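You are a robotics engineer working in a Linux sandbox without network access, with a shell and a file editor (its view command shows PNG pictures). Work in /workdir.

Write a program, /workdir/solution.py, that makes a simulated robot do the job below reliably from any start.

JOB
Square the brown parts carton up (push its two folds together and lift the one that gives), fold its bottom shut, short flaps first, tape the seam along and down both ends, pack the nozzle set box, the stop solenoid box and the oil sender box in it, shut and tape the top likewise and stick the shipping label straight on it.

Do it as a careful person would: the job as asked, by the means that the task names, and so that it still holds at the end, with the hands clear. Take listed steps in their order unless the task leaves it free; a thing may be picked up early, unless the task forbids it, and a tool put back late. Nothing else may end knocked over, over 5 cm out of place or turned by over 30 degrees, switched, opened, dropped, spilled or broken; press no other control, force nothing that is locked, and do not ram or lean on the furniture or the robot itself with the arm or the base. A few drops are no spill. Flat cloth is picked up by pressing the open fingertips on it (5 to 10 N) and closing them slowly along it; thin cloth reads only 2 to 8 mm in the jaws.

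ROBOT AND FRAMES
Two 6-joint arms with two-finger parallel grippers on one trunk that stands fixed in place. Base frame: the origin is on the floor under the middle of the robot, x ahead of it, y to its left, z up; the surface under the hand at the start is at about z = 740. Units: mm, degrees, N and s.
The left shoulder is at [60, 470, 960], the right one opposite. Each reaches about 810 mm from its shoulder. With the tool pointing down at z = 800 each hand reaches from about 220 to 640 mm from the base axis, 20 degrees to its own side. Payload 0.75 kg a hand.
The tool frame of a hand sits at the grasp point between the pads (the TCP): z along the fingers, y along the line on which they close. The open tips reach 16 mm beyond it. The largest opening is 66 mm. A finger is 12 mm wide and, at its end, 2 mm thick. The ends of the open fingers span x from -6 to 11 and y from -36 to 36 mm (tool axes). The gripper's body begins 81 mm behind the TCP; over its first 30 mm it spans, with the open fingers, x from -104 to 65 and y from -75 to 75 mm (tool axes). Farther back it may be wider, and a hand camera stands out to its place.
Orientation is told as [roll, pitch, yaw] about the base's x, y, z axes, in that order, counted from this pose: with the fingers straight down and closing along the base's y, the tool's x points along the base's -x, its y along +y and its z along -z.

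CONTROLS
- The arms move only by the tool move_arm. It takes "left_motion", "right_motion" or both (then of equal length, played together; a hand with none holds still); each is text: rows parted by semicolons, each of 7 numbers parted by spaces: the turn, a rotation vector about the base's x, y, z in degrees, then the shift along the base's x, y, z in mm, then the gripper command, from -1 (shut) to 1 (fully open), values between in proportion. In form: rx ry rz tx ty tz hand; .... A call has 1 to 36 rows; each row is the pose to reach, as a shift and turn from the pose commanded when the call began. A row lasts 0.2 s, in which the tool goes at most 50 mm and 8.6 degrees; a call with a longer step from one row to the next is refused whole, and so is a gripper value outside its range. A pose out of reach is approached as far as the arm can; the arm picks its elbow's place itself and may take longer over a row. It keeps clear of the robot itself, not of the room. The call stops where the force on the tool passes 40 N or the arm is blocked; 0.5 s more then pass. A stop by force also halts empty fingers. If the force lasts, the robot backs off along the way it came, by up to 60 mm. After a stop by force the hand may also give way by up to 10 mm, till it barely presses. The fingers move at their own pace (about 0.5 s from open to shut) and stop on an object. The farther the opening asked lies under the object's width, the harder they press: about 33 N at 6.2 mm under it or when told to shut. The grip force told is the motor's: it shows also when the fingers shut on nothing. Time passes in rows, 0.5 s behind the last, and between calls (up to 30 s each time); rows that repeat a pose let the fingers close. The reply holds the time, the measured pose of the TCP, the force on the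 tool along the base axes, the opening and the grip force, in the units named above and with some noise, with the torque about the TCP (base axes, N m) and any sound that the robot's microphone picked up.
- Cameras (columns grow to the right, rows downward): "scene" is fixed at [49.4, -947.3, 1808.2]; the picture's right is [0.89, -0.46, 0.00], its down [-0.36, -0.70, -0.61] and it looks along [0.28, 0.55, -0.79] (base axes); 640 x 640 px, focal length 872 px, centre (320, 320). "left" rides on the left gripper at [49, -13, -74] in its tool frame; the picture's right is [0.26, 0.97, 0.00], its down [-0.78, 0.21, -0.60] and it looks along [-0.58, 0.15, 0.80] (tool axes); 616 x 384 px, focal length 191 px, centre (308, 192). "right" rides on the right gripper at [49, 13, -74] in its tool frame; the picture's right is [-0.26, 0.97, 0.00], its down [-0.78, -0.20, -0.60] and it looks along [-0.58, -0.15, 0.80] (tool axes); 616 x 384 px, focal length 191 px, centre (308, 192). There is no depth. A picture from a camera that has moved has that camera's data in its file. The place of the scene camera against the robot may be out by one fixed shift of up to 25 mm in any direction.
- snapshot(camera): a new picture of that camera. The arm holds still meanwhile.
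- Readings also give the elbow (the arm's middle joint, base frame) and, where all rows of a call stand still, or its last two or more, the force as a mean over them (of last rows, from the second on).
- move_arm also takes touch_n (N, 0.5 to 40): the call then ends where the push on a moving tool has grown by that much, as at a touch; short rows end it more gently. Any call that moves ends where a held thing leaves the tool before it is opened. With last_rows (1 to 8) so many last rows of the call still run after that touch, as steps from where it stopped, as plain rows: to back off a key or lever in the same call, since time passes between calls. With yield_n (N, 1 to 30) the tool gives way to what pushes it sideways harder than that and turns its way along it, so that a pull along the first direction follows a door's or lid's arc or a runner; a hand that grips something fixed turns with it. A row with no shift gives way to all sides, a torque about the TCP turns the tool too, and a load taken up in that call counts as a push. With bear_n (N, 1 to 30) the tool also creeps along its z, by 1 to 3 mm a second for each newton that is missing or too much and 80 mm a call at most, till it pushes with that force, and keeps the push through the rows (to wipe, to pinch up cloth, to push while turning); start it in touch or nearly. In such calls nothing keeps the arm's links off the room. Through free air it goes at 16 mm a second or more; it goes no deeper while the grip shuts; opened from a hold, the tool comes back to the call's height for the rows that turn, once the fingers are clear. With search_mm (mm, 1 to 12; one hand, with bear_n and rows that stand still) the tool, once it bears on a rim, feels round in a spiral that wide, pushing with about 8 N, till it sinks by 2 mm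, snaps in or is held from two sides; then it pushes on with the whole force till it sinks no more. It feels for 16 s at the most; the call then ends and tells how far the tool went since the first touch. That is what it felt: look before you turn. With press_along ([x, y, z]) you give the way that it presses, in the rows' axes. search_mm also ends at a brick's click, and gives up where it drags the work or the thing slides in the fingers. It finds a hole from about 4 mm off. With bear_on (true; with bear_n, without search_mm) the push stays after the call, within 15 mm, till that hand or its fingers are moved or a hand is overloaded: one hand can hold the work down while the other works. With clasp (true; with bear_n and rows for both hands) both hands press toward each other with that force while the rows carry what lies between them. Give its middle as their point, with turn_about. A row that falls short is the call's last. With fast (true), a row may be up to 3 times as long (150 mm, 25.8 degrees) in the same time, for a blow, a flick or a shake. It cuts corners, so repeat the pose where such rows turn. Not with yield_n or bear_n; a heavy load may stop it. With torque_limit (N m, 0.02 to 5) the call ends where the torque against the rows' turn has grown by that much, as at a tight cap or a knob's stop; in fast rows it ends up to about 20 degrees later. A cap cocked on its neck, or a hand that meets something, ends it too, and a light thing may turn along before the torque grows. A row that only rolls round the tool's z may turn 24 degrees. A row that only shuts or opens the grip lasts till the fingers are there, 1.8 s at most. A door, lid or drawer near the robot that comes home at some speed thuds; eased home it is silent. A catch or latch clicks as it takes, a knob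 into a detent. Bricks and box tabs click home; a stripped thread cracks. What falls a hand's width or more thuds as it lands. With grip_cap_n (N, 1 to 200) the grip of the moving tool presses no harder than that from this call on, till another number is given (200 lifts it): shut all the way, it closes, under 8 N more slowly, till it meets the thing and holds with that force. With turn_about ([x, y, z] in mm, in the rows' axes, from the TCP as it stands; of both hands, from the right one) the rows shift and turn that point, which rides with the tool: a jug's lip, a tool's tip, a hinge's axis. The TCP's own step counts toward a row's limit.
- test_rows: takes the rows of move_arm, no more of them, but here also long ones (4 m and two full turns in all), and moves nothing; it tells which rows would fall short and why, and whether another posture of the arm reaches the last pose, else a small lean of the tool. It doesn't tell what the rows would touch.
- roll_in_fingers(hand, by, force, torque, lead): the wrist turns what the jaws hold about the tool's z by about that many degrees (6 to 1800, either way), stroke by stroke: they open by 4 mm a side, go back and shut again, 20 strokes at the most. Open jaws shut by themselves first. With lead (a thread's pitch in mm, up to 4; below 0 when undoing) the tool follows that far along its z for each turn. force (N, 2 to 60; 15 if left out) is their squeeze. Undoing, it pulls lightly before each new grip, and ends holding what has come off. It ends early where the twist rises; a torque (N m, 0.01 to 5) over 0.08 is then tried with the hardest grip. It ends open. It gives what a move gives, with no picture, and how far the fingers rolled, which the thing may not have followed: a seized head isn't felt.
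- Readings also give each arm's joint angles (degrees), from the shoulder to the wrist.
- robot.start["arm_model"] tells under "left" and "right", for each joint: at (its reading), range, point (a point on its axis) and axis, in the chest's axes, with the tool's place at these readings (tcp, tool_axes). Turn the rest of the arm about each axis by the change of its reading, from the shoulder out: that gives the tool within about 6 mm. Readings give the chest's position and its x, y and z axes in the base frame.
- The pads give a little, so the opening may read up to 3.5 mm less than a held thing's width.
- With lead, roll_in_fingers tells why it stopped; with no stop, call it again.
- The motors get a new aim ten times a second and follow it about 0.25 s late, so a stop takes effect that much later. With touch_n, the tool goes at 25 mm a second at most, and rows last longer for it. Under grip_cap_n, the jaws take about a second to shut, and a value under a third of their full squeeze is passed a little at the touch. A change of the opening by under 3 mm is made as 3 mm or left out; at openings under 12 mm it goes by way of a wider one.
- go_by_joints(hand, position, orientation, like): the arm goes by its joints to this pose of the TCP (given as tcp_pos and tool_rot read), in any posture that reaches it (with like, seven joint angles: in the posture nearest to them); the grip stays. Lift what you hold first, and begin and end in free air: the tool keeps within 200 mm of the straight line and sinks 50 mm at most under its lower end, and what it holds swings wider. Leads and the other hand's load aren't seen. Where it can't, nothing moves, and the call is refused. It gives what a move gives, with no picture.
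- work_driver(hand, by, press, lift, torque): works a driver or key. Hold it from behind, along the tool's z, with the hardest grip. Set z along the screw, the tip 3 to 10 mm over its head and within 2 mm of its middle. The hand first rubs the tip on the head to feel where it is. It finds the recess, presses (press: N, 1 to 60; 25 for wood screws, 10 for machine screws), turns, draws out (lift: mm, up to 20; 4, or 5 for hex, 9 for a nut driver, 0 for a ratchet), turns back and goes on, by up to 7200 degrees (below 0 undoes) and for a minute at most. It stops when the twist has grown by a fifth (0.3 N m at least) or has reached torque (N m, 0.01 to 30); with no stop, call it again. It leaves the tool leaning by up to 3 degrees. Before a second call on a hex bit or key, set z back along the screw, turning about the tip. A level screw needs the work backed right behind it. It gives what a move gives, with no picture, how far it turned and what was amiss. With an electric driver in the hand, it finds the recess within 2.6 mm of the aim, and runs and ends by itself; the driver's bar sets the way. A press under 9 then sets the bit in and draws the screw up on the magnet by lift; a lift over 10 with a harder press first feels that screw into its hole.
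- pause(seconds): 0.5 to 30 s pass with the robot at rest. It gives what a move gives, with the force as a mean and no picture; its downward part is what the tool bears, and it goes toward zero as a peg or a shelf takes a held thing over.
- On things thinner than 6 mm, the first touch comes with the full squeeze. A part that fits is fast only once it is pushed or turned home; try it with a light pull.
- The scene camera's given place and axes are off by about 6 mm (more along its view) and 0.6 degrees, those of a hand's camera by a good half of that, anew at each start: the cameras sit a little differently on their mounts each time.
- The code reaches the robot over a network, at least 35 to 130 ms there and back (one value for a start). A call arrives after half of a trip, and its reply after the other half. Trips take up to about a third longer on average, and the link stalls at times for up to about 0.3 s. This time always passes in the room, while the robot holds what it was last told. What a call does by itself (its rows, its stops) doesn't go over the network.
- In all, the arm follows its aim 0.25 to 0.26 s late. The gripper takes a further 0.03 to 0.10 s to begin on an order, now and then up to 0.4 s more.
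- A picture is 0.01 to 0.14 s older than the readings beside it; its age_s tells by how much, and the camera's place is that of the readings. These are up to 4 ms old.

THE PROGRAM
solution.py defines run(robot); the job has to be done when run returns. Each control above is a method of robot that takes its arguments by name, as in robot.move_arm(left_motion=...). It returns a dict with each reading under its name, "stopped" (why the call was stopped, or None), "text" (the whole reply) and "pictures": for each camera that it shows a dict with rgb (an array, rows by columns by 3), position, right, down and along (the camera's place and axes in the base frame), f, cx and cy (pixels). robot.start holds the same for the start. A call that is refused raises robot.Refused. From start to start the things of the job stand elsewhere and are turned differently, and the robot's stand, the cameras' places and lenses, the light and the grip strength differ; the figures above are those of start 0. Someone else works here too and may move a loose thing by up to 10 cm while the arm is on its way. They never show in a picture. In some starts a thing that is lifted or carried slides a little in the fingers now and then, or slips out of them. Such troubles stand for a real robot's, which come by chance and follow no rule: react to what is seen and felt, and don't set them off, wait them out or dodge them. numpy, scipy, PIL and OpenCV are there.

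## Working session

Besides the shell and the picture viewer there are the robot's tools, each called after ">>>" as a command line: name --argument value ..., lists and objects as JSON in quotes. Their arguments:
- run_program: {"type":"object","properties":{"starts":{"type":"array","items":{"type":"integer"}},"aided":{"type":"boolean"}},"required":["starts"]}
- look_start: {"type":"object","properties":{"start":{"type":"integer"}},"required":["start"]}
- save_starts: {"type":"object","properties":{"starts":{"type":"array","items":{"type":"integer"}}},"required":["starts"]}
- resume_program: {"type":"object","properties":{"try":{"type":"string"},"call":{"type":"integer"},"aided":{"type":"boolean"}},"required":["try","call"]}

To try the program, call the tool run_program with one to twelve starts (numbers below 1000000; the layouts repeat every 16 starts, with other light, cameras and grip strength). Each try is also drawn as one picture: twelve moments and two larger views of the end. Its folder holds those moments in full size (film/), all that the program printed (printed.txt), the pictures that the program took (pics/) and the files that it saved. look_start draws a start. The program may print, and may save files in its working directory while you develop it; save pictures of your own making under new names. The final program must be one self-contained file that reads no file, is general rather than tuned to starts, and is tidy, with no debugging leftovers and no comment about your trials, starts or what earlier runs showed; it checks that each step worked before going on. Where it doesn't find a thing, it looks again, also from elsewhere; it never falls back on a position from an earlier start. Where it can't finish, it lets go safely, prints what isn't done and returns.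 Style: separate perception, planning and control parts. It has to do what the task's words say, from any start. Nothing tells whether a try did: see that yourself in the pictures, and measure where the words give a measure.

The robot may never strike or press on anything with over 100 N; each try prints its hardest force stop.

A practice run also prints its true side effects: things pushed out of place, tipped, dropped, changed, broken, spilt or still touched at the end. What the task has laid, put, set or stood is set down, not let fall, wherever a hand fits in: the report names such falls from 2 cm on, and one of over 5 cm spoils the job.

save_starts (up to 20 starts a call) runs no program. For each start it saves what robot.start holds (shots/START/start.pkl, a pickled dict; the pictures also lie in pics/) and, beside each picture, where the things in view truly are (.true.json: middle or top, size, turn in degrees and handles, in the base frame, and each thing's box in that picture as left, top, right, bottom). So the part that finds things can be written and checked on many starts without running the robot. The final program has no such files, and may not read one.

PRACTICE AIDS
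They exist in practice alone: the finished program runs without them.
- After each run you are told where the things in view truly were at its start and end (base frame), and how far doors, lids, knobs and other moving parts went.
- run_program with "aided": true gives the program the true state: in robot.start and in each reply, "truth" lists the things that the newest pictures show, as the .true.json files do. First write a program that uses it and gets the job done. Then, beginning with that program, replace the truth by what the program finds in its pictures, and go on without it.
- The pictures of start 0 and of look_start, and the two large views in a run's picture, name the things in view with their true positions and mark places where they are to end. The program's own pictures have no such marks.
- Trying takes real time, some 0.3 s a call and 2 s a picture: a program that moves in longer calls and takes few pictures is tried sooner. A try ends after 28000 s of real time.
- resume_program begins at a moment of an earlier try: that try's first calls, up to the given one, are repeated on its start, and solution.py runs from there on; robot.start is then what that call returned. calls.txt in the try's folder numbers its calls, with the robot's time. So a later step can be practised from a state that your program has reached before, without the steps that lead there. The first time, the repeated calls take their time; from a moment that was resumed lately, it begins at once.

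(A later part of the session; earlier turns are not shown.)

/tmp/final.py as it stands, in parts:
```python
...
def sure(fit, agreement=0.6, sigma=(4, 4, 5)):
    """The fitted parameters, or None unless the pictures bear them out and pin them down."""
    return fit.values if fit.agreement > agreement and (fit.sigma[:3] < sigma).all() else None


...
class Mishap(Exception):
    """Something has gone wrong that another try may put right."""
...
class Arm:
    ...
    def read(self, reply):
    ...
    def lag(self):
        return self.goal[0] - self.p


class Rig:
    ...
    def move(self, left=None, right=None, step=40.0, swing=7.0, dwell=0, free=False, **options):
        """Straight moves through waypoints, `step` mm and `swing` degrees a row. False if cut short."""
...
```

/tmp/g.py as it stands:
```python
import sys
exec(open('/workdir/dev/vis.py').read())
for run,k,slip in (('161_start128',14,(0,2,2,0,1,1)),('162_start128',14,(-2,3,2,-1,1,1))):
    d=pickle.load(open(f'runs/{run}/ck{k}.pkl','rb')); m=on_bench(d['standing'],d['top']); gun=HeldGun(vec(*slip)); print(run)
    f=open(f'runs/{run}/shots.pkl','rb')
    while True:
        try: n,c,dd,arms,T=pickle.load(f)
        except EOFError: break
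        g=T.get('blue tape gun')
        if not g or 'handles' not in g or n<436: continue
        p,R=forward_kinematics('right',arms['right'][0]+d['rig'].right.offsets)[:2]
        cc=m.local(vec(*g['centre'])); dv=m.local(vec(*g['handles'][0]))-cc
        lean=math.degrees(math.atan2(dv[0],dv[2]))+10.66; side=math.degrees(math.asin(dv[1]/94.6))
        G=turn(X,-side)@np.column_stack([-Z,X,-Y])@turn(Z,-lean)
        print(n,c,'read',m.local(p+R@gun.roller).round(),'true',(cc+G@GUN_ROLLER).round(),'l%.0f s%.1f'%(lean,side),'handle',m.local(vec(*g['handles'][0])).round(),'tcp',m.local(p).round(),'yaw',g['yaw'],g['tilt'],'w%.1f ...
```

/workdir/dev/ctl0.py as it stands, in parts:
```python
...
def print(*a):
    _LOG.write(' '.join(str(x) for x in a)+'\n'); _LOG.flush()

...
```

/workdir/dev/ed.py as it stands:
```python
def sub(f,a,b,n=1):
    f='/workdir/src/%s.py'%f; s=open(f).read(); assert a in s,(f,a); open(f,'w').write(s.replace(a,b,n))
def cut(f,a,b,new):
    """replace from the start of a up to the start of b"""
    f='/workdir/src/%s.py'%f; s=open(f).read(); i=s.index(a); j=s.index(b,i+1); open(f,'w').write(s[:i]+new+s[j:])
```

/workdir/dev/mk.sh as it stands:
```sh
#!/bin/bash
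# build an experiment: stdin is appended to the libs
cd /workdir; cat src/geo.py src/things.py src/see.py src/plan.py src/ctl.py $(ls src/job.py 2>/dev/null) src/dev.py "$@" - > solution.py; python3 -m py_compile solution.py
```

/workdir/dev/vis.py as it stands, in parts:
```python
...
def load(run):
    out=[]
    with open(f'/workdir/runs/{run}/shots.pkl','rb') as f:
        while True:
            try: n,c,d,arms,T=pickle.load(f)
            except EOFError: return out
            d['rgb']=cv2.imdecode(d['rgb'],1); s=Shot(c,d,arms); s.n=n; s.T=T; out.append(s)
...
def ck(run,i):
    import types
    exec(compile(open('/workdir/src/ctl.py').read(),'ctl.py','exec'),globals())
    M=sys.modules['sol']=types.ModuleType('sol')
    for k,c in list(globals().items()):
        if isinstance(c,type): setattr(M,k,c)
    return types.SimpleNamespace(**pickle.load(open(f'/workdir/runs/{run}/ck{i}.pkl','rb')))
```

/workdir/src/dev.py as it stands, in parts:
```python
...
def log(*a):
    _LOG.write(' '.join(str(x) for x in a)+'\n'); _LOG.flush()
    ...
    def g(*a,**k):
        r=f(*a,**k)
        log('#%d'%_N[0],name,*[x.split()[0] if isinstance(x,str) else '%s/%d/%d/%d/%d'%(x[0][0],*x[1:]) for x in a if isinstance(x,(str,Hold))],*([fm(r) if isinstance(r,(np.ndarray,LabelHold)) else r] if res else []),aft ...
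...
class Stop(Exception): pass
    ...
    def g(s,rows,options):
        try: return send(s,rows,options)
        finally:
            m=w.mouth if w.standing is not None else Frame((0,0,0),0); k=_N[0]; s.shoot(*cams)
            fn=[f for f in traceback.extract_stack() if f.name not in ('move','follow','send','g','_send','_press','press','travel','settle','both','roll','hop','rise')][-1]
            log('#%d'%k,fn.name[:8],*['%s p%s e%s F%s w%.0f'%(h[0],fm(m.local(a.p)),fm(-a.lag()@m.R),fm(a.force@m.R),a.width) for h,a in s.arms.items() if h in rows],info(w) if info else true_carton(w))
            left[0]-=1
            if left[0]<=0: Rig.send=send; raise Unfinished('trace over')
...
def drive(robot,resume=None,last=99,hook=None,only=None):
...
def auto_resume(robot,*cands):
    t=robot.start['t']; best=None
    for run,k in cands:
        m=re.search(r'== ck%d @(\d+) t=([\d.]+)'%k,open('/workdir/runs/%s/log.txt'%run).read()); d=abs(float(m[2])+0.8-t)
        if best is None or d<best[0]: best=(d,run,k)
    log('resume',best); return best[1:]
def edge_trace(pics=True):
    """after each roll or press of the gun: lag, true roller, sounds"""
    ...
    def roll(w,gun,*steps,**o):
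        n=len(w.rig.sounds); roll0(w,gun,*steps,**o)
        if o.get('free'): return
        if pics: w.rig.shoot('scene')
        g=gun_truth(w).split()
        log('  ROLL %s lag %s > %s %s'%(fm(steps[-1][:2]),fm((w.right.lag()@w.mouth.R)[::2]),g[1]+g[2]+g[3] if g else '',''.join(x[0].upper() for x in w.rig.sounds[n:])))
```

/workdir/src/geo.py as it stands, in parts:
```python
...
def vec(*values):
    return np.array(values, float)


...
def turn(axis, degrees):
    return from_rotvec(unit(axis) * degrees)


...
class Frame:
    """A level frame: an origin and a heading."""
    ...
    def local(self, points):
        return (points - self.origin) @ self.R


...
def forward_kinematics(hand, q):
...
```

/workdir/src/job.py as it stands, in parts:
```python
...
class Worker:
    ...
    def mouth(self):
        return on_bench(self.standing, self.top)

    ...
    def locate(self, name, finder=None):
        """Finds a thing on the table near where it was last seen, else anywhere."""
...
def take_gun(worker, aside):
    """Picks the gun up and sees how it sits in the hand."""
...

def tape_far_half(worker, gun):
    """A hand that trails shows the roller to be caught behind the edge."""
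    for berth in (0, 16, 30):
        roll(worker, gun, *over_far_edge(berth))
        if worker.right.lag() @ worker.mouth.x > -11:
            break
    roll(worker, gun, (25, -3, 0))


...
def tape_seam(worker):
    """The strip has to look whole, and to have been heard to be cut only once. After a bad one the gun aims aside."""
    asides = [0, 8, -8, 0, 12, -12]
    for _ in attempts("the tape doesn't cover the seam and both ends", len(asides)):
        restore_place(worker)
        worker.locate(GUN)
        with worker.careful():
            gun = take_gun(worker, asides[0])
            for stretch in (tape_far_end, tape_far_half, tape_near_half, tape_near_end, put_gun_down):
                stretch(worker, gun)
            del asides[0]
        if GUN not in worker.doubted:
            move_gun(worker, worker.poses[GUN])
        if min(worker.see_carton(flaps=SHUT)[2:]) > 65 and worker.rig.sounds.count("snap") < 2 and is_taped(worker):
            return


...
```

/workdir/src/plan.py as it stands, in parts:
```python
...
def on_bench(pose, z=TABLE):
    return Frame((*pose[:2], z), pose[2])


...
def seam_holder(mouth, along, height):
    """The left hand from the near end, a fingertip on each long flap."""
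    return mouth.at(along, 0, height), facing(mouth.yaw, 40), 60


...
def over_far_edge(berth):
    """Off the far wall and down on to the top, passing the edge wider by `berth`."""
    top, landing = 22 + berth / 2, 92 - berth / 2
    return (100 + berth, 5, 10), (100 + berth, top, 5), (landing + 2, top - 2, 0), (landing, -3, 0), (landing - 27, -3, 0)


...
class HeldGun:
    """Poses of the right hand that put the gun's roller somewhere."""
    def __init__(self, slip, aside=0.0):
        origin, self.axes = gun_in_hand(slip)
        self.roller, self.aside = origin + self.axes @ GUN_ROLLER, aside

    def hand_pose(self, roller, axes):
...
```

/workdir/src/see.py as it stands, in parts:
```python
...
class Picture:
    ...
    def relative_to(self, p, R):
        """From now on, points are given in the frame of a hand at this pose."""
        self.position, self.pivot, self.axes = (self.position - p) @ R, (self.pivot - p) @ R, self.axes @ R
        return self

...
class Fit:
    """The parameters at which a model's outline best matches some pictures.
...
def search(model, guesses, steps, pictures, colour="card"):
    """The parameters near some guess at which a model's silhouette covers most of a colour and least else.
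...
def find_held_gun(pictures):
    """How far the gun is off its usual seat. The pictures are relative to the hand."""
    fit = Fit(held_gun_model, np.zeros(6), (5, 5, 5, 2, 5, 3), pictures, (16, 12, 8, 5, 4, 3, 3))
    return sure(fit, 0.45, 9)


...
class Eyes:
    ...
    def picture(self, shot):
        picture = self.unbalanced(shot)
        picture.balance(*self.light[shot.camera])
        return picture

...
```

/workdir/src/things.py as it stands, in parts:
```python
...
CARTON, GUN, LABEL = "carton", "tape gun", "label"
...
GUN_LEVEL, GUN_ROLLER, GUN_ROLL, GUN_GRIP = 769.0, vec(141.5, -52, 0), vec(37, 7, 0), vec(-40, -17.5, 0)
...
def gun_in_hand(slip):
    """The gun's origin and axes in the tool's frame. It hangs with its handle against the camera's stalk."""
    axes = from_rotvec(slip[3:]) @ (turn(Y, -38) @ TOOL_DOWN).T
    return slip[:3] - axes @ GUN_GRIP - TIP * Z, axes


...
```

```bash
cd /workdir; sed -i "s|d=pickle.load(open(f'runs/{run}/ck{k}.pkl','rb'))|d=vars(ck(run,k))|" /tmp/g.py; python3 /tmp/g.py
```

```text
161_start128
438 left read [306. -69.  25.] true [308. -85.  -4.] l-78 s-67.9 handle [ 143. -247.   28.] tcp [ 181. -193.   14.] yaw 35.0 1 w21.9 [ 14.   7. 131.  69.  13. -87.]
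439 scene read [306. -69.  25.] true [308. -85.  -4.] l-78 s-67.9 handle [ 143. -247.   28.] tcp [ 181. -193.   14.] yaw 35.0 1 w21.9 [ 14.   7. 131.  69.  13. -87.]
445 left read [92.  5. 70.] true [91. 20. 71.] l1 s-5.1 handle [129.  -1. 306.] tcp [128.  14. 242.] yaw 77.0 95 w21.6 [ 29.  11.  83.  40.  50. 123.]
446 scene read [92.  5. 70.] true [91. 21. 71.] l1 s-5.1 handle [130.  -0. 306.] tcp [128.  14. 242.] yaw 77.0 95 w21.6 [ 29.  11.  83.  40.  50. 123.]
453 scene read [ 89.  -4. -14.] true [111.  13. -20.] l1 s-4.5 handle [148.  -6. 214.] tcp [147.   8. 152.] yaw 77.0 95 w23.5 [ 25.  19.  89.  53.  48. 110.]
455 scene read [ 84.  -2. -11.] true [110.  17. -20.] l-0 s-5.5 handle [144.  -6. 214.] tcp [144.   9. 154.] yaw 65.0 95 w24.0 [ 25.  19.  90.  53.  48. 111.]
456 scene read [ 84.  -2. -11.] true [110.  17. -20.] l-0 s-5.5 handle [144.  -6. 214.] tcp [144.   9. 154.] yaw 66.0 95 w24.0 [ 25.  19.  90.  53.  48. 111.]
458 scene read [85. -4. -2.] true [111.  17.  -9.] l-12 s-5.9 handle [ 97.  -8. 228.] tcp [108.   8. 172.] yaw 4.0 95 w23.8 [ 32.  10.  98.  47.  37. 110.]
461 scene read [60.  8. 18.] true [58. 15. 13.] l-1 s-4.4 handle [ 90.  -3. 248.] tcp [ 91.  12. 191.] yaw 61.0 95 w21.6 [ 33.   8.  99.  48.  36. 114.]
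463 scene read [28.  8. 18.] true [26. 17. 13.] l-0 s-5.0 handle [ 58.  -4. 248.] tcp [ 59.  12. 191.] yaw 61.0 95 w21.6 [ 37.   4. 103.  47.  33. 117.]
464 scene read [28.  8. 18.] true [26. 17. 13.] l-0 s-5.0 handle [ 58.  -4. 248.] tcp [ 59.  12. 191.] yaw 61.0 95 w21.6 [ 37.   4. 103.  47.  33. 117.]
472 scene read [-85.  10.  -6.] true [-64.   2.  11.] l-61 s3.4 handle [-253.   15.  154.] tcp [-202.   21.  125.] yaw -25.0 87 w23.8 [ 96.  14. 114.  91. -53.  61.]
473 scene read [-85.  10.  -6.] true [-64.   2.  11.] l-61 s3.4 handle [-253.   15.  154.] tcp [-202.   21.  125.] yaw -25.0 87 w23.8 [ 96.  14. 114.  91. -53.  61.]
162_start128
442 left read [297. -70.  17.] true [300. -86. -10.] l-76 s-67.9 handle [ 137. -252.   24.] tcp [ 174. -197.    9.] yaw 35.0 1 w21.9 [ 14.   7. 133.  70.  13. -88.]
443 scene read [297. -70.  17.] true [300. -86. -10.] l-76 s-67.9 handle [ 137. -252.   24.] tcp [ 174. -197.    9.] yaw 35.0 1 w21.9 [ 14.   7. 133.  70.  13. -88.]
449 left read [95.  3. 68.] true [91. -3. 72.] l1 s-0.7 handle [128.  -5. 306.] tcp [126.  11. 243.] yaw 98.0 91 w21.9 [ 29.  11.  84.  41.  50. 122.]
450 scene read [95.  3. 68.] true [91. -3. 72.] l1 s-0.7 handle [128.  -5. 306.] tcp [126.  11. 243.] yaw 96.0 91 w21.9 [ 29.  11.  84.  41.  50. 122.]
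457 scene read [ 90.  -2. -16.] true [113.  -2. -21.] l0 s-1.5 handle [148.  -8. 214.] tcp [147.   9. 151.] yaw 102.0 91 w23.8 [ 24.  20.  89.  54.  50. 109.]
459 scene read [65.  6. 10.] true [59. -5. 12.] l1 s0.3 handle [ 99.  -4. 246.] tcp [ 98.  13. 184.] yaw 157.0 90 w21.9 [ 32.  10.  97.  50.  40. 111.]
461 scene read [27.  5. 10.] true [20. -5. 12.] l1 s0.1 handle [ 58.  -4. 246.] tcp [ 58.  12. 185.] yaw 162.0 90 w21.9 [ 37.   6. 103.  48.  35. 115.]
463 scene read [24.  2. 10.] true [19. -7. 12.] l1 s0.7 handle [ 56.  -4. 246.] tcp [ 56.  12. 184.] yaw -166.0 89 w21.9 [ 37.   5. 103.  47.  35. 116.]
465 scene read [23.  1. 12.] true [17. -8. 14.] l1 s0.9 handle [ 56.  -4. 248.] tcp [ 55.  11. 186.] yaw -160.0 89 w21.9 [ 37.   5. 102.  47.  36. 116.]
467 scene read [23.  2. 14.] true [18. -5. 16.] l1 s0.1 handle [ 56.  -4. 250.] tcp [ 55.  12. 189.] yaw -158.0 89 w21.9 [ 37.   5. 102.  46.  37. 117.]
469 scene read [23.  1. 17.] true [18. -7. 19.] l1 s0.9 handle [ 57.  -3. 252.] tcp [ 55.  12. 191.] yaw -155.0 89 w21.9 [ 37.   5. 101.  45.  37. 118.]
471 scene read [22.  1. 19.] true [17. -7. 21.] l1 s0.9 handle [ 57.  -3. 256.] tcp [ 55.  13. 193.] yaw -156.0 89 w21.9 [ 37.   5. 100.  45.  38. 119.]
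473 scene read [23.  1. 23.] true [17. -7. 24.] l1 s0.9 handle [ 57.  -3. 258.] tcp [ 56.  13. 196.] yaw -153.0 89 w21.9 [ 37.   5. 100.  44.  38. 120.]
475 scene read [23.  2. 27.] true [18. -5. 28.] l1 s0.9 handle [ 57.  -2. 262.] tcp [ 56.  14. 200.] yaw -155.0 89 w21.9 [ 37.   5.  99.  43.  39. 121.]
```

```bash
cd /workdir; sed -n '/^def find_held_gun/,/^def [a-z_]*(/p' src/see.py; sed -n '/^def gun_in_hand/,/^def [a-z_]*(.*label/p' src/things.py | head -14; sed -n '/^class Fit/,/^def /p' src/see.py; cat > /tmp/g2.py <<'EOF'
import sys,re
exec(open('/workdir/dev/vis.py').read())
for run in sorted(glob.glob('runs/15[189]_start*')+glob.glob('runs/160_start*')+glob.glob('runs/144_start*')):
    run=run[5:]; txt=open(f'runs/{run}/log.txt').read()
    F=[(int(m[1]),m[2]) for m in re.finditer(r'#(\d+) find_held_gun (\S+)',txt) if m[2]!='None']
    cks={int(m[1]):int(m[2]) for m in re.finditer(r'== ck(\d+) @(\d+)',txt)}
    rec={}
    f=open(f'runs/{run}/shots.pkl','rb')
    while True:
        try: n,c,dd,arms,T=pickle.load(f)
        except EOFError: break
        rec[n]=arms,T
    o=[]
    for n,s in F:
        k=5 if n<cks.get(6,1e9) else 14
        d=vars(ck(run,k)); m=on_bench(d['standing'],d['top']); slip=vec(*map(float,s.split(','))); gun=HeldGun(slip)
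        arms,T=rec[n]; g=T.get('blue tape gun') or rec[n-1][1].get('blue tape gun')
        if not g or 'handles' not in g: continue
        p,R=forward_kinematics('right',arms['right'][0]+d['rig'].right.offsets)[:2]
        cc=m.local(vec(*g['centre'])); dv=m.local(vec(*g['handles'][0]))-cc
        lean=math.degrees(math.atan2(dv[0],dv[2]))+10.66; side=math.degrees(math.asin(dv[1]/94.6))
        G=turn(X,-side)@np.column_stack([-Z,X,-Y])@turn(Z,-lean)
        est=m.R.T@R@gun.axes; es=math.degrees(math.asin(est[1,0]))
        nxt=re.search(r'#%d find_held_gun.*?press l lag14.*?\n(.*?)#\d+ press l'%n,txt,re.S)
        o.append('k%d s%.0f/%.0f y%.0f/%.0f R%d'%(k,side,-es,(cc+G@GUN_ROLLER)[1],m.local(p+R@gun.roller)[1],nxt[1].count('rip') if nxt else -1))
    print(run,' | '.join(o))
EOF
python3 /tmp/g2.py
```

```text
def find_held_gun(pictures):
    """How far the gun is off its usual seat. The pictures are relative to the hand."""
    fit = Fit(held_gun_model, np.zeros(6), (5, 5, 5, 2, 5, 3), pictures, (16, 12, 8, 5, 4, 3, 3))
    return sure(fit, 0.45, 9)


def find_held_label(pictures, place, level, tilt):
def gun_in_hand(slip):
    """The gun's origin and axes in the tool's frame. It hangs with its handle against the camera's stalk."""
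    axes = from_rotvec(slip[3:]) @ (turn(Y, -38) @ TOOL_DOWN).T
    return slip[:3] - axes @ GUN_GRIP - TIP * Z, axes


def held_gun_model(slip):
    return [(colour, placed(solid, *gun_in_hand(slip))) for colour, solid in GUN_PARTS + [(None, GUN_PLATE)]]


LABEL_SHEET = block((-LABEL_HALF_LENGTH, LABEL_HALF_LENGTH), (-LABEL_HALF_WIDTH, LABEL_HALF_WIDTH), (0,))
FEEDER = block((-27, 93), (-59, 59), (TABLE, LABEL_LEVEL))


class Fit:
    """The parameters at which a model's outline best matches some pictures.

    `model(parameters)` gives a list of (colour, convex solid); a colour of None only hides. The
    cameras' poses are corrected along with the parameters, within their doubt and the covariance `shared`.
    """

    def __init__(self, model, guess, spread, pictures, reaches=(14, 10, 6, 4, 3, 3), shared=0.0):
        self.model, self.pictures, n = model, pictures, len(guess)
        self.prior = np.concatenate([guess, np.zeros(6 * len(pictures))])
        covariance = np.diag(np.concatenate([spread, *(picture.doubt for picture in pictures)]) ** 2.0)
        covariance[n:, n:] += shared
        self.stiffness = np.linalg.inv(covariance)
        self.state = self.prior.copy()
        for reach in reaches:
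            self.step(n, reach)
        self.values, self.errors = self.state[:n], self.state[n:].reshape(-1, 6)
        self.sigma = np.sqrt(np.diag(self.covariance))[:n]

    def step(self, n, reach):
        def vertices(values):
            return np.vstack([solid for _, solid in self.model(values)])

        values = self.state[:n]
        parts, here = self.model(values), vertices(values)
        nudged = [vertices(values + 0.1 * change) for change in np.eye(n)]
        jacobians, offsets, self.seen, self.matched = [np.zeros((0, len(self.state)))], [[]], [], []
        for k, picture in enumerate(self.pictures):
            own = slice(n + 6 * k, n + 6 * k + 6)
            error = self.state[own]
            a, b, blend, points, normals, colours = outline_samples(picture, parts, error)
            found, seen = np.full(len(a), np.nan), np.zeros(len(a), bool)
            for colour in set(colours):
                these = colours == colour
                found[these], seen[these] = edge_offsets(picture, colour, points[these], normals[these], reach)
            self.seen.append(int(seen.sum()))
            self.matched.append(int((seen & (np.abs(found) < 2.5)).sum()))
            J = np.zeros((len(a), len(self.state)))
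            moved = [picture.project(other, error) for other in nudged]
            moved += [picture.project(here, error + 0.1 * change) for change in np.eye(6)]
            for column, pixels in zip([*range(n), *range(own.start, own.stop)], moved):
                J[:, column] = ((pixels[a] + blend * (pixels[b] - pixels[a]) - points) * normals).sum(axis=1) / 0.1
            usable = ~np.isnan(found + J.sum(axis=1))
            jacobians.append(J[usable])
            offsets.append(found[usable])
        J, offsets = np.vstack(jacobians), np.concatenate(offsets)
        change = np.zeros(len(self.state))
        for scale in (reach, reach / 2, reach / 4, reach / 4):
            weights = 0.25 / (1 + ((offsets - J @ change) / scale) ** 2)
            self.covariance = np.linalg.inv(J.T @ (J * weights[:, None]) + self.stiffness)
            change = self.covariance @ (J.T @ (weights * offsets) + self.stiffness @ (self.prior - self.state))
        self.state = self.state + change

    @property
    def agreement(self):
        """The share of the visible outline that the pictures bear out."""
        return sum(self.matched) / (sum(self.seen) + 5)


# ======================================================================================
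# Perception: finding things
# ======================================================================================

WORKTOP = (140, 720), (-760, 480)


def plan_view(pictures, colour, z, area):
144_start53 k5 s2/1 y-1/1 R6 | k14 s-2/-2 y12/10 R5
144_start54 k5 s1/2 y-1/-1 R4 | k5 s2/2 y-0/-0 R2 | k5 s-2/-2 y5/7 R7 | k14 s-3/-2 y10/11 R7
144_start55 k5 s-0/-0 y-1/-2 R5 | k14 s-1/-1 y3/2 R6
144_start56 k5 s-1/-1 y3/5 R5 | k14 s-4/-4 y14/17 R5
144_start57 k5 s-3/-3 y18/17 R5 | k14 s-4/-3 y16/16 R5 | k14 s-4/-3 y14/15 R4 | k14 s-3/-3 y13/17 R2
144_start58 k5 s-3/-3 y13/12 R5 | k14 s-1/0 y5/1 R5
151_start59 
151_start60 k5 s-3/-3 y13/10 R5 | k14 s-4/-3 y19/13 R5
151_start64 k5 s-3/-2 y10/9 R5 | k14 s-3/-3 y11/13 R5
151_start65 k5 s-1/-1 y8/4 R6 | k14 s-4/-4 y21/19 R6
151_start71 k5 s-3/-2 y12/14 R6 | k14 s-1/-1 y-0/5 R6
151_start73 k5 s2/2 y2/0 R6 | k14 s-2/-1 y13/10 R6
158_start100 k5 s3/3 y-5/-6 R5 | k14 s-2/-2 y13/12 R6
158_start106 k5 s-2/-2 y10/11 R5 | k14 s-5/-5 y22/24 R6
158_start111 k5 s3/2 y-4/-1 R6 | k14 s-2/-2 y7/11 R6
158_start114 k5 s-2/-1 y7/9 R6 | k14 s-4/-5 y17/22 R5
158_start115 k5 s-3/-3 y19/16 R5 | k14 s3/4 y-2/-8 R5
158_start120 k5 s-2/-3 y8/11 R4 | k14 s-4/-4 y13/17 R6
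159_start117 k5 s-3/-3 y12/12 R5 | k14 s-2/-2 y8/8 R6
159_start118 k5 s-1/-1 y5/8 R5 | k14 s-3/-3 y12/15 R5
159_start119 k5 s3/3 y-12/-9 R5 | k14 s3/3 y-8/-7 R5
159_start121 k5 s-3/-4 y14/16 R5 | k14 s-6/-6 y27/29 R5
159_start125 k5 s2/1 y-12/0 R5 | k14 s-0/-0 y-10/0 R6
159_start126 k5 s-1/-1 y3/6 R6 | k14 s-1/-0 y-2/-2 R5
160_start128 k5 s-2/-2 y5/9 R5 | k14 s-5/-1 y20/6 R1
160_start129 k5 s-4/-4 y18/15 R6 | k5 s-2/-1 y6/2 R2 | k5 s-4/-3 y18/14 R7 | k14 s-2/-3 y10/12 R2 | k14 s-1/-1 y11/10 R6
160_start138 k5 s2/2 y4/-2 R6 | k14 s4/4 y-8/-12 R6
160_start139 k5 s-0/0 y1/-1 R5 | k14 s-2/-1 y6/5 R6
160_start140 k5 s3/3 y-4/-6 R6 | k14 s4/4 y-8/-11 R5
160_start141 k5 s-2/-1 y-4/4 R6 | k14 s-3/-3 y1/12 R5
```

```bash
cd /workdir; cat > /tmp/g3.py <<'EOF'
import sys,re
exec(open('/workdir/dev/vis.py').read())
from multiprocessing import Pool
def job(run):
    txt=open(f'runs/{run}/log.txt').read()
    F=[(int(m[1]),m[2]) for m in re.finditer(r'#(\d+) find_held_gun (\S+)',txt) if m[2]!='None']
    cks={int(m[1]):int(m[2]) for m in re.finditer(r'== ck(\d+) @(\d+)',txt)}
    S=load(run); out=[]
    for n,s in F:
        k=5 if n<cks.get(6,1e9) else 14
        d=ck(run,k); m=on_bench(d.standing,d.top); i=[x.n for x in S].index(n); four=S[i-3:i+1]
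        g=four[-1].T.get('blue tape gun') or four[-2].T.get('blue tape gun')
        if not g or 'handles' not in g: continue
        P=[]
        for x in four:
            p,R=forward_kinematics('right',x.arms['right'][0]+d.rig.right.offsets)[:2]
            P.append(d.eyes.picture(x).relative_to(p,R))
        cc=m.local(vec(*g['centre'])); dv=m.local(vec(*g['handles'][0]))-cc
        lean=math.degrees(math.atan2(dv[0],dv[2]))+10.66; side=math.degrees(math.asin(dv[1]/94.6))
        G=turn(X,-side)@np.column_stack([-Z,X,-Y])@turn(Z,-lean)
        out.append((run,n,P,p,R,m.origin,m.yaw,side,(cc+G@GUN_ROLLER)))
    return out
runs=[r[5:] for r in sorted(glob.glob('runs/15[89]_start*')+glob.glob('runs/160_start*'))]
data=[]
for r in runs: data+=job(r)
for x in data:
    for p in x[2]: 
        for k in list(vars(p)): pass
import cloudpickle
EOF
grep -n "class Shot" -A12 src/see.py | head -30; grep -n "class Picture" -A40 src/see.py | head -70
```

```text
450:class Shot:
451-    """A raw picture, with each arm's joint readings and opening at that time."""
452-
453-    def __init__(self, camera, data, arms):
454-        self.camera, self.data, self.arms = camera, data, arms
455-        self.position = vec(*data["position"])
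456-        self.axes = np.array([data["right"], data["down"], data["along"]], float)
457-
458-
459-def moved(mount, error):
460-    return mount[0] + error[3:], mount[1] @ from_rotvec(error[:3]).T
461-
462-
40:class Picture:
41-    """A picture with its camera. `doubt` bounds the error of the camera's pose: a turn about `pivot`, a shift."""
42-
43-    def __init__(self, data, position, axes, pivot, doubt):
44-        self.rgb = cv2.GaussianBlur(np.asarray(data["rgb"], np.float32), (0, 0), 0.6)
45-        self.size = self.rgb.shape[:2]
46-        self.f, self.centre = data["f"], vec(data["cx"], data["cy"]) - 0.5
47-        self.position, self.axes, self.pivot, self.doubt = position, axes, pivot, np.repeat(doubt, 3)
48-        self.hidden = np.zeros(self.size, np.uint8)
49-        self.masks = {}
50-
51-    def placed(self, error):
52-        """The camera's position and axes after a turn (degrees) about the pivot and a shift."""
53-        R = from_rotvec(error[:3])
54-        return self.pivot + R @ (self.position - self.pivot) + error[3:], self.axes @ R.T
55-
56-    def correct(self, error):
57-        self.position, self.axes = self.placed(error)
58-
59-    def relative_to(self, p, R):
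60-        """From now on, points are given in the frame of a hand at this pose."""
61-        self.position, self.pivot, self.axes = (self.position - p) @ R, (self.pivot - p) @ R, self.axes @ R
62-        return self
63-
64-    def project(self, points, error=None):
65-        """Pixel coordinates; points behind the camera give NaN."""
66-        position, axes = (self.position, self.axes) if error is None else self.placed(error)
67-        q = (points - position) @ axes.T
68-        return self.centre + self.f * q[..., :2] / np.where(q[..., 2:] > 5, q[..., 2:], np.nan)
69-
70-    def sample(self, layer, pixels, outside=0):
71-        flat = np.nan_to_num(pixels, nan=-99).clip(-99, 9999).astype(np.float32).reshape(-1, pixels.shape[-2], 2)
72-        values = cv2.remap(layer, flat, None, cv2.INTER_LINEAR, borderValue=(outside,) * 3)
73-        return values.reshape(pixels.shape[:-1] + layer.shape[2:])
74-
75-    def shows(self, points):
76-        return self.sample(self.hidden, self.project(points), 1) == 0
77-
78-    def silhouette(self, solids):
79-        mask = np.zeros(self.size, np.uint8)
80-        for solid in solids:
```

```bash
cd /workdir; grep -n "^def sure" -A8 src/see.py; python3 - <<'EOF'
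s=open('/tmp/g3.py').read()
s=s[:s.index('runs=[')]+'''
SIDE=gun_in_hand(np.zeros(6))[1][:,1]
def ev(run):
    o=[]
    for run,n,P,p,R,org,yaw,side,rol in job(run):
        m=Frame(org,yaw); r=[]
        for t in (0,-4,4):
            fit=Fit(held_gun_model,vec(0,0,0,*(t*SIDE)),(5,5,5,2,5,3),P,(16,12,8,5,4,3,3)); gun=HeldGun(fit.values)
            es=-math.degrees(math.asin((m.R.T@R@gun.axes)[1,0]))
            r.append('%+.1f %+3.0f a%.2f %s'%(es-side,m.local(p+R@gun.roller)[1]-rol[1],fit.agreement,fit.matched[2]))
        o.append('%s %d s%+.0f: '%(run[4:],n,side)+' | '.join(r))
    return o
runs=[r[5:] for r in sorted(glob.glob('runs/15[89]_start*')+glob.glob('runs/160_start*'))]
with Pool(2) as pool:
    for o in pool.imap(ev,runs): print('\\n'.join(o))
'''
open('/tmp/g3.py','w').write(s)
EOF
OMP_NUM_THREADS=1 python3 /tmp/g3.py
```

```text
302:def sure(fit, agreement=0.6, sigma=(4, 4, 5)):
303-    """The fitted parameters, or None unless the pictures bear them out and pin them down."""
304-    return fit.values if fit.agreement > agreement and (fit.sigma[:3] < sigma).all() else None
305-
306-
307-def spot_flat_carton(pictures, area=WORKTOP):
308-    return scan(pictures, rectangle("card", TABLE + 9, (-99, 241), (-120, 120), 30), range(-180, 0, 6), area)[0]
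309-
310-
start100 221 s+3: +0.3  -2 a0.76 58 | +0.4  -2 a0.78 62 | +0.3  -2 a0.77 60
start100 453 s-2: -0.0  +0 a0.76 54 | -0.0  +0 a0.76 52 | -0.1  +0 a0.76 52
start106 241 s-2: +0.0  -0 a0.65 56 | +0.1  -0 a0.66 56 | -0.0  -0 a0.65 56
start106 472 s-5: -0.5  +2 a0.69 51 | -0.4  +2 a0.69 51 | -0.5  +2 a0.69 51
start111 221 s+3: -0.1  +3 a0.75 64 | -0.0  +3 a0.74 64 | -0.1  +3 a0.75 63
start111 456 s-2: +0.2  +3 a0.65 53 | +0.2  +3 a0.65 53 | +0.2  +3 a0.66 53
start114 145 s-2: +0.6  +4 a0.65 53 | +0.7  +4 a0.66 53 | +0.6  +4 a0.64 54
start114 379 s-4: -0.0  +5 a0.67 48 | +0.1  +5 a0.67 48 | -0.1  +5 a0.67 48
start115 187 s-3: +0.1  -2 a0.72 64 | +0.2  -2 a0.72 64 | +0.1  -2 a0.72 63
start115 437 s+3: +0.8  -5 a0.80 69 | +0.8  -5 a0.80 69 | +0.7  -5 a0.80 69
start120 162 s-2: -0.2  +3 a0.75 62 | -0.2  +3 a0.76 63 | -0.3  +3 a0.75 62
start120 442 s-4: -0.1  +4 a0.74 57 | -0.1  +4 a0.74 57 | -0.1  +4 a0.74 57
start117 186 s-3: +0.1  +0 a0.76 59 | +0.1  +0 a0.76 59 | +0.1  +0 a0.76 59
start117 419 s-2: +0.1  +0 a0.74 58 | +0.1  +0 a0.74 58 | +0.0  +0 a0.73 59
start118 181 s-1: +0.5  +3 a0.78 69 | +0.6  +2 a0.78 69 | +0.5  +3 a0.78 69
start118 413 s-3: +0.2  +2 a0.76 63 | +0.3  +2 a0.75 63 | +0.2  +2 a0.76 63
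start119 210 s+3: +0.4  +2 a0.72 66 | +0.4  +2 a0.72 66 | +0.4  +2 a0.72 66
start119 454 s+3: -0.2  +2 a0.73 64 | -0.1  +2 a0.73 64 | -0.2  +2 a0.73 65
start121 161 s-3: -0.8  +1 a0.77 61 | -0.7  +1 a0.77 61 | -0.8  +1 a0.77 61
start121 383 s-6: -0.1  +0 a0.77 59 | +0.1  -0 a0.77 60 | -0.1  +0 a0.76 59
start125 211 s+2: -0.5 +12 a0.75 61 | -0.5 +12 a0.76 62 | -0.5 +13 a0.75 61
start125 448 s-0: +0.1 +11 a0.75 55 | +0.1 +11 a0.75 55 | +0.0 +11 a0.74 54
start126 193 s-1: +0.6  +2 a0.70 55 | +0.6  +2 a0.70 53 | +0.5  +3 a0.70 53
start126 535 s-1: +0.7  +2 a0.74 51 | +0.7  +2 a0.73 51 | +0.6  +2 a0.74 51
start128 212 s-2: +0.4  +2 a0.63 49 | +0.4  +2 a0.63 49 | +0.3  +2 a0.61 45
start128 446 s-5: +3.7 -13 a0.52 29 | +3.9 -14 a0.52 30 | +0.4  +2 a0.55 39
start129 170 s-4: +0.4  -4 a0.70 53 | +0.4  -4 a0.71 53 | +0.3  -3 a0.71 53
start129 245 s-2: +0.5  -3 a0.76 57 | +0.5  -3 a0.76 57 | +0.4  -3 a0.76 57
start129 319 s-4: +0.4  -3 a0.73 55 | +0.5  -4 a0.74 55 | +0.4  -3 a0.73 55
start129 638 s-2: -0.3  +0 a0.75 52 | -0.3  +0 a0.75 52 | -0.4  +0 a0.75 52
start129 732 s-1: -0.1  -1 a0.75 54 | -0.1  -1 a0.75 54 | -0.1  -1 a0.75 54
start138 208 s+2: +0.4  -6 a0.70 62 | +0.4  -6 a0.69 62 | +0.4  -6 a0.70 62
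start138 442 s+4: +0.0  -3 a0.75 61 | +0.1  -3 a0.75 61 | +0.0  -3 a0.76 62
start139 196 s-0: +0.4  -1 a0.60 47 | +0.5  -1 a0.60 47 | +0.4  -0 a0.60 48
start139 455 s-2: +1.0  -0 a0.61 51 | +1.1  -1 a0.61 50 | +1.0  -0 a0.61 50
start140 205 s+3: +0.1  -3 a0.76 66 | +0.2  -3 a0.77 66 | +0.1  -3 a0.75 66
start140 443 s+4: +0.1  -2 a0.74 65 | +0.2  -2 a0.74 65 | +0.1  -2 a0.74 65
start141 187 s-2: +1.0  +7 a0.76 57 | +1.1  +7 a0.76 57 | +1.0  +8 a0.76 57
start141 415 s-3: +0.0 +11 a0.83 61 | +0.0 +11 a0.82 61 | -0.0 +11 a0.83 61
```

```bash
cd /workdir; cat src/ctl.py
```

```text
# ======================================================================================
# Control
# ======================================================================================

ROWS_PER_CALL, ROW_SHIFT, ROW_TURN = 36, 49.0, 8.4


class Mishap(Exception):
    """Something has gone wrong that another try may put right."""


def between(a, b, share):
    """The pose that lies a share of the way from pose a to pose b."""
    return a[0] + (b[0] - a[0]) * share, from_rotvec(rotvec(b[1] @ a[1].T) * share) @ a[1]


def steps_needed(a, b, shift, angle):
    return max(1, math.ceil(norm(b[0] - a[0]) / shift), math.ceil(norm(rotvec(b[1] @ a[1].T)) / angle))


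def at_tcp(pose):
    """Poses are those of the point between the fingertips; the robot's rows move its TCP."""
    return pose[0] - TIP * pose[1][:, 2], pose[1]


class Arm:
    """One arm: what it reads, where it is meant to be, and the command that brings it there."""

    def __init__(self, name, reply):
        self.name, self.offsets = name, np.zeros(6)
        self.read(reply)
        self.opening = min(FULL_OPENING, self.width)
        self.lead = vec(0, 0.1, 0.1, 0, 0, 0)
        self.rebase()

    def read(self, reply):
        R = from_rpy(reply[self.name + "_tool_rot"])
        self.told = vec(*reply[self.name + "_tcp_pos"]) + TIP * R[:, 2], R
        self.force = vec(*reply[self.name + "_ft_force"])
        self.width = reply[self.name + "_gripper_width"]
        angles = reply[self.name + "_joint angles"]
        self.joints = nearest_joints(self.name, *self.told, vec(*angles[:2], *angles[3:])) + self.offsets
        self.p, self.R = forward_kinematics(self.name, self.joints)

    def correct(self, offsets):
        """From now on, poses are true ones: the joints stand by `offsets` off their readings."""
        self.joints, self.offsets = self.joints + offsets - self.offsets, offsets
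        self.p, self.R = forward_kinematics(self.name, self.joints)
        self.rebase()

    def command_for(self, q, lead):
        sag, trail = joint_give(q)
        return forward_kinematics(self.name, q - self.offsets - sag + trail * lead)

    def rebase(self):
        """In free air: takes the pose as read for the goal, and infers the command from it."""
        self.goal, self.goal_joints = (self.p, self.R), self.joints
        self.command = self.command_for(self.joints, self.lead)

    def halted(self):
        """After a stop the robot commands the pose at which it stands."""
        sag, trail = joint_give(self.joints)
        self.lead = np.clip(sag / trail, -1, 1)
        self.goal, self.goal_joints = (self.p, self.R), self.joints
        self.command = self.told

    def aim(self, pose):
        """The command for the next goal: each joint is led by as much as friction holds it back."""
        q = nearest_joints(self.name, *pose, self.goal_joints)
        self.lead = np.clip(self.lead + (q - self.goal_joints) / 0.12, -1, 1)
        self.goal, self.goal_joints = pose, q
        return self.command_for(q, self.lead)

    def lag(self):
        return self.goal[0] - self.p


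class Rig:
    """Both arms and the cameras. A waypoint is (position, orientation, opening); None keeps a part."""

    def __init__(self, robot):
        self.robot, self.reply, self.sounds = robot, robot.start, []
        self.arms = {name: Arm(name, robot.start) for name in HANDS}
        self.left, self.right = self.arms["left"], self.arms["right"]

    def take(self, reply):
        self.reply = reply
        self.sounds += re.findall(r"\w+", " ".join(re.findall(r"heard:(.*)", reply["text"])))
        for arm in self.arms.values():
            arm.read(reply)

    def shoot(self, *cameras):
        arms = {name: (arm.joints - arm.offsets, arm.width) for name, arm in self.arms.items()}
        return [Shot(camera, self.robot.snapshot(camera=camera)["pictures"][camera], arms) for camera in cameras]

    def move(self, left=None, right=None, step=40.0, swing=7.0, dwell=0, free=False, **options):
        """Straight moves through waypoints, `step` mm and `swing` degrees a row. False if cut short."""
        routes = {name: route if isinstance(route, list) else [route]
                  for name, route in (("left", left), ("right", right)) if route is not None}
        last = {name: (*self.arms[name].goal, self.arms[name].opening) for name in routes}
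        paths = {name: [] for name in routes}
        for i in range(max(map(len, routes.values()))):
            ends = {}
            for name, route in routes.items():
                given = (*route[min(i, len(route) - 1)], None, None)
                ends[name] = tuple(old if new is None else new for new, old in zip(given, last[name]))
            n = max(steps_needed(last[name], ends[name], step, swing) for name in routes)
            for name, end in ends.items():
                paths[name] += [(*between(last[name], end, k / n), end[2]) for k in range(1, n + 1)]
            last = ends
        return self.follow({name: path + path[-1:] * dwell for name, path in paths.items()}, free, **options)

    def travel(self, left=None, right=None, pace=1.0):
        """A move through free air in which every joint turns evenly."""
        ends = {name: end for name, end in (("left", left), ("right", right)) if end is not None}
        lines, n = {}, 1
        for name, end in ends.items():
            first = self.arms[name].goal_joints
            lines[name] = first, easy_joints(name, end[0], end[1]) - first
            poses = [forward_kinematics(name, first + lines[name][1] * k / 12) for k in range(13)]
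            n = max(n, *(steps_needed(a, b, pace * 44 / 12, pace * 7.6 / 12) for a, b in zip(poses, poses[1:])))
        return self.follow({name: [(*forward_kinematics(name, first + change * k / n), ends[name][2])
                                   for k in range(1, n + 1)] for name, (first, change) in lines.items()}, True)

    def settle(self, tolerance=1.5, **poses):
        """In free air: corrects until the hands read the given poses."""
        for _ in range(4):
            if all(norm(self.arms[name].p - pose[0]) < tolerance for name, pose in poses.items()):
                return
            self.move(free=True, **poses)

    def press(self, hand, pose, way, lag, most=25.0):
        """Moves through a pose and on along a way till the hand trails by `lag`. Gives how far on that was."""
        depth = lag
        while self.move(step=4, dwell=1, **{hand: (pose[0] + depth * way, *pose[1:])}) and depth < most:
            missing = lag - self.arms[hand].lag() @ way
            if missing < 1.5:
                break
            depth += min(missing, lag)
        return depth

    def follow(self, paths, free, **options):
        """Plays rows of poses. Only a stop for something that left the fingers is passed over."""
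        while any(paths.values()):
            rows, owners = {name: [] for name in paths}, []
            last = {name: self.arms[name].command for name in paths}
            for i in range(len(next(iter(paths.values())))):
                aims = {name: self.arms[name].aim(path[i][:2]) for name, path in paths.items()}
                n = max(steps_needed(at_tcp(last[name]), at_tcp(aims[name]), ROW_SHIFT, ROW_TURN) for name in paths)
                for name, aim in aims.items():
                    rows[name] += [(*between(last[name], aim, k / n), paths[name][i][2]) for k in range(1, n + 1)]
                last, owners = aims, owners + [i] * n
            played = len(owners)
            for first in range(0, len(owners), ROWS_PER_CALL):
                if not self.send({name: part[first:first + ROWS_PER_CALL] for name, part in rows.items()}, options):
                    slip = re.search(r"row (\d+).*left the tool", self.reply["stopped"] or "")
                    if not slip:
                        return False
                    played = min(played, first + int(slip[1]))
                    break
            paths = {name: path[owners[played - 1] + 1:] for name, path in paths.items()}
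        if free:
            for name in paths:
                self.arms[name].rebase()
        return True

    def send(self, rows, options):
        motions = {}
        for name, part in rows.items():
            p0, R0 = at_tcp(self.arms[name].command)
            motions[name + "_motion"] = ";".join(
                " ".join("%.3f" % v for v in (*rotvec(R @ R0.T), *(at_tcp((p, R))[0] - p0), 2 * opening / FULL_OPENING - 1))
                for p, R, opening in part)
        try:
            self.take(self.robot.move_arm(**motions, **options))
        except self.robot.Refused as refusal:
            for name in rows:
                self.arms[name].rebase()
            raise Mishap(f"a move was refused ({refusal})")
        stop = self.reply["stopped"]
        done = not stop and "out of reach" not in self.reply["text"]
        for name, part in rows.items():
            arm = self.arms[name]
            arm.command, arm.opening = part[-1][:2], part[-1][2]
            if not done:
                arm.halted()
        if stop and "left the tool" not in stop and "touch_n" not in options:
            raise Mishap("a hand has run into something")
        return done
```

```bash
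cd /workdir; cp -r src src_bak_162; python3 - <<'EOF'
exec(open('/workdir/dev/ed.py').read())
sub('things','''def held_gun_model(slip):''','''def tilted(slip, angle):
    """The slip of a gun whose roller hangs farther to one side."""
    return slip + vec(0, 0, 0, *angle * gun_in_hand(slip)[1][:, 1])


def held_gun_model(slip):''')
sub('see','''    fit = Fit(held_gun_model, np.zeros(6), (5, 5, 5, 2, 5, 3), pictures, (16, 12, 8, 5, 4, 3, 3))
    return sure(fit, 0.45, 9)''','''    fits = [Fit(held_gun_model, tilted(np.zeros(6), angle), (5, 5, 5, 2, 5, 3), pictures, (16, 12, 8, 5, 4, 3, 3))
            for angle in (0, 4, -4)]
    return sure(max(fits, key=lambda fit: fit.agreement), 0.45, 9)''')
sub('plan','''        origin, self.axes = gun_in_hand(slip)
        self.roller, self.aside = origin + self.axes @ GUN_ROLLER, aside
''','''        self.slip, self.aside = slip, aside
        self.allow_for(0)

    def allow_for(self, tilt):
        """The wrist and the fingers have play, in which the gun may have tilted since it was seen."""
        origin, self.axes = gun_in_hand(tilted(self.slip, tilt))
        self.roller = origin + self.axes @ GUN_ROLLER
''')
sub('job','''def tape_far_half(worker, gun):
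    """A hand that trails shows the roller to be caught behind the edge."""
    for berth in (0, 16, 30):
        roll(worker, gun, *over_far_edge(berth))
        if worker.right.lag() @ worker.mouth.x > -11:
            break
    roll(worker, gun, (25, -3, 0))
''','''def tape_far_edge(worker, gun):
    """A hand that trails shows the roller to be caught behind the edge."""
    for berth in (0, 16, 30):
        roll(worker, gun, *over_far_edge(berth))
        if worker.right.lag() @ worker.mouth.x > -11:
            break


def tape_far_half(worker, gun):
    """A roller that runs on one rim lays no tape and makes no sound. It is set down again at another tilt."""
    for tilt in (0, 5, -5):
        if tilt:
            roll(worker, gun, (25, 25, 0), (96, 25, 0))
            gun.allow_for(tilt)
            roll(worker, gun, (96, 25, 0), (96, -3, 0), (65, -3, 0))
        heard = worker.rig.sounds.count("rip")
        roll(worker, gun, (25, -3, 0))
        if worker.rig.sounds.count("rip") > heard:
            return
    raise Mishap("the tape doesn't run")
''')
sub('job','(tape_far_end, tape_far_half, tape_near_half','(tape_far_end, tape_far_edge, tape_far_half, tape_near_half')
EOF
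dev/mk.sh <<'EOF'
def run(robot):
    edge_trace()
    def f(w):
        w.locate(GUN)
        slip = take_gun(w, 0).slip
        for err in (-5,5,-3,3,-7):
            log('--- err',err)
            gun=HeldGun(tilted(slip,err))
            try:
                for stretch in (tape_far_end, tape_far_edge, tape_far_half):
                    stretch(w, gun)
            except Mishap: pass
            roll(w,gun,(25,75,0),(95,75,0),step=20,free=True)
            w.rig.move(left=seam_holder(w.mouth,-30,60),step=10,free=True)
    drive(robot,resume=auto_resume(robot,('160_start128',14),('160_start129',14)),last=14,only=[f])
EOF
```

```text
(no output)
```

>>> resume_program --try "160_start128" --call 423 --aided true

```text
start 128: the program ran to its end; ended at 970 s after 125 calls; force stops 1, the hardest at 42 N; side effects: pk gun is still touched; picture: runs/163_start128/film.png
truly, at the start (base frame, mm): brown parts carton middle [366.0, -256.0, 742.0], turned -79.0 degrees; nozzle set box middle [282.0, 13.0, 756.0], turned -82.0 degrees; brown parts carton inside top [322.0, -265.0, 813.0], turned -79.0 degrees; stop solenoid box middle [376.0, 9.0, 762.0], turned -95.0 degrees; oil sender box middle [370.0, 155.0, 760.0], turned -25.0 degrees; shipping label middle [541.0, 13.0, 815.0], turned -116.0 degrees; brown parts carton back wall middle [392.0, -394.0, 751.0], turned to 178.0 degrees (shut 90.0, open 0.0); brown parts carton back bottom flap middle [307.0, -410.0, 751.0], turned to 0.0 degrees (shut 90.0, open 0.0); brown parts carton right wall middle [397.0, -424.0, 744.0], turned to 2.0 degrees (shut 90.0, open 0.0); label feeder middle [571.0, -1.0, 777.0], turned -116.0 degrees; brown parts carton right bottom flap middle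 [316.0, -439.0, 744.0], turned to -0.0 degrees (shut 90.0, open 0.0); brown parts carton back top flap middle [477.0, -378.0, 751.0], turned to 0.0 degrees (shut 90.0, open 0.0); brown parts carton right top flap middle [478.0, -408.0, 744.0], turned to -0.0 degrees (shut 90.0, open 0.0); blue tape gun middle [451.0, -584.0, 769.0], turned -2.0 degrees; brown parts carton front bottom flap middle [281.0, -272.0, 742.0], turned to 0.0 degrees (shut 90.0, open 0.0); brown parts carton left wall middle [360.0, -227.0, 748.0], turned to 2.0 degrees (shut 90.0, open 0.0)
truly, at the end (base frame, mm): shipping label middle [541.0, 13.0, 815.0], turned -116.0 degrees; blue tape gun middle [479.0, -168.0, 1035.0], turned -127.0 degrees; brown parts carton left top flap middle [296.0, -68.0, 839.0], turned to 90.0 degrees (shut 90.0, open 0.0); brown parts carton front top flap middle [369.0, -64.0, 843.0], turned to 90.3 degrees (shut 90.0, open 0.0); brown parts carton back top flap middle [342.0, -131.0, 843.0], turned to 89.7 degrees (shut 90.0, open 0.0); brown parts carton right top flap middle [414.0, -128.0, 839.0], turned to 90.0 degrees (shut 90.0, open 0.0); brown parts carton back wall middle [326.0, -163.0, 792.0], turned to 92.3 degrees (shut 90.0, open 0.0); brown parts carton right wall middle [447.0, -142.0, 792.0], turned to 87.7 degrees (shut 90.0, open 0.0); label feeder middle [571.0, -1.0, 777.0], turned -116.0 degrees
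truly, parts that move: brown parts carton back wall turns from 90 (shut) to 0 (open) degrees: 178 at the start, 92.3 to 178 on the way, 92.3 at the end; brown parts carton back bottom flap turns from 90 (shut) to 0 (open) degrees: 0 at the start, 0 to 0 on the way, 0 at the end; brown parts carton right wall turns from 90 (shut) to 0 (open) degrees: 2 at the start, 2 to 87.7 on the way, 87.7 at the end; brown parts carton right bottom flap turns from 90 (shut) to 0 (open) degrees: -0 at the start, -0 to 89.7 on the way, 89.7 at the end; brown parts carton back top flap turns from 90 (shut) to 0 (open) degrees: 0 at the start, 0 to 90.4 on the way, 89.7 at the end; brown parts carton right top flap turns from 90 (shut) to 0 (open) degrees: -0 at the start, -0 to 90.3 on the way, 90 at the end; brown parts carton front bottom flap turns from 90 (shut) to 0 (open) degrees: 0 at the start, 0 to 90 on the way, 90 at the end; brown parts carton left wall turns from 90 (shut) to 0 (open) degrees: 2 at the start, 2 to 87.6 on the way, 87.6 at the end
```

```bash
cd /workdir; grep -v "SND.*rip$" runs/163_start128/log.txt | cut -c1-200
```

```text
resume (0.4999999999998863, '160_start128', 14)
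== ck14 @423 t=710.6 f
#427 locate tape 463,-586,-1 err 4,0,2
#431 glance tape right 463,-585,-3 err 4,1,-0
#450 find_held_gun -2,4,4,-1,2,0 
--- err -5
#454 press l lag14 depth14 F19
  ROLL 78,-12 lag -7,-1 > 110,10,-20l0s-5 RR
  ROLL 65,-3 lag -0,-17 > 57,7,12l1s-4 RR
  ROLL 25,-3 lag -1,-17 > 18,8,12l1s-4 R
  SND#462 snap
--- err 5
#467 press l lag14 depth14 F20
  ROLL 78,-12 lag -10,0 > 115,-28,-23l-0s6 
  ROLL 78,-12 lag -7,2 > 115,-22,-28l-1s5 
  ROLL 78,-12 lag -5,2 > 115,-6,-32l-1s-0 R
  ROLL 65,-3 lag -16,0 > 112,10,-18l-10s-6 SR
  ROLL 57,-3 lag -19,-1 > 114,19,-18l-12s-9 RR
  ROLL 50,-3 lag -19,-1 > 114,19,-19l-13s-9 R
  ROLL 25,-3 lag -27,-1 > 113,19,-17l-18s-9 R
--- err -3
#490 press l lag14 depth14 F19
  SND#491 snap
  ROLL 78,-12 lag -10,1 > 115,33,-41l0s-14 
  ROLL 78,-12 lag -7,-1 > 116,32,-39l-1s-13 
  ROLL 78,-12 lag -5,0 > 116,25,-43l-1s-11 
  ROLL 65,-3 lag -13,-1 > 115,23,-30l-11s-11 
  ROLL 57,-3 lag -14,-1 > 117,21,-32l-13s-10 
  ROLL 50,-3 lag -16,-1 > 116,14,-35l-14s-8 R
  ROLL 25,-3 lag -23,-4 > 119,15,-29l-19s-9 
  ROLL 96,25 lag -5,-1 > 116,9,-11l-4s-7 R
  ROLL 65,-3 lag -13,-2 > 117,-7,-40l-10s-4 R
  ROLL 25,-3 lag -23,-3 > 121,-8,-35l-19s-3 R
  SND#514 rip, snap
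--- err 3
#519 press l lag14 depth14 F17
  ROLL 78,-12 lag -6,2 > 119,-15,-65l-1s-2 R
  ROLL 65,-3 lag -10,0 > 117,-11,-49l-11s-3 SR
  ROLL 25,-3 lag -20,1 > 123,-12,-46l-19s-3 
  ROLL 96,25 lag -3,1 > 118,-26,-26l-5s0 
  ROLL 65,-3 lag -9,1 > 114,-41,-52l-10s4 
  ROLL 25,-3 lag -19,1 > 120,-43,-49l-18s4 
  ROLL 96,25 lag -2,1 > 111,-50,-26l-3s6 
  ROLL 65,-3 lag -8,1 > 115,-10,-61l-10s-4 SR
  ROLL 25,-3 lag -18,-1 > 121,-11,-55l-18s-4 
  MISHAP#538 the tape doesn't run < f:2820 tape_far_half:2401
  SND#539 snap, rip, snap
--- err -7
#544 press l lag14 depth14 F16
  MISHAP#545 a hand has run into something < roll:2805 roll:2362
  HIT#546 stopped in row 4 (right hand): the force on the tool passed its limit at 42 N (the readings are from after the r p558,-147,1034 F-1,-1,1 q18,22,85,70,49,103
== ck15 @548 t=970.2 END
```

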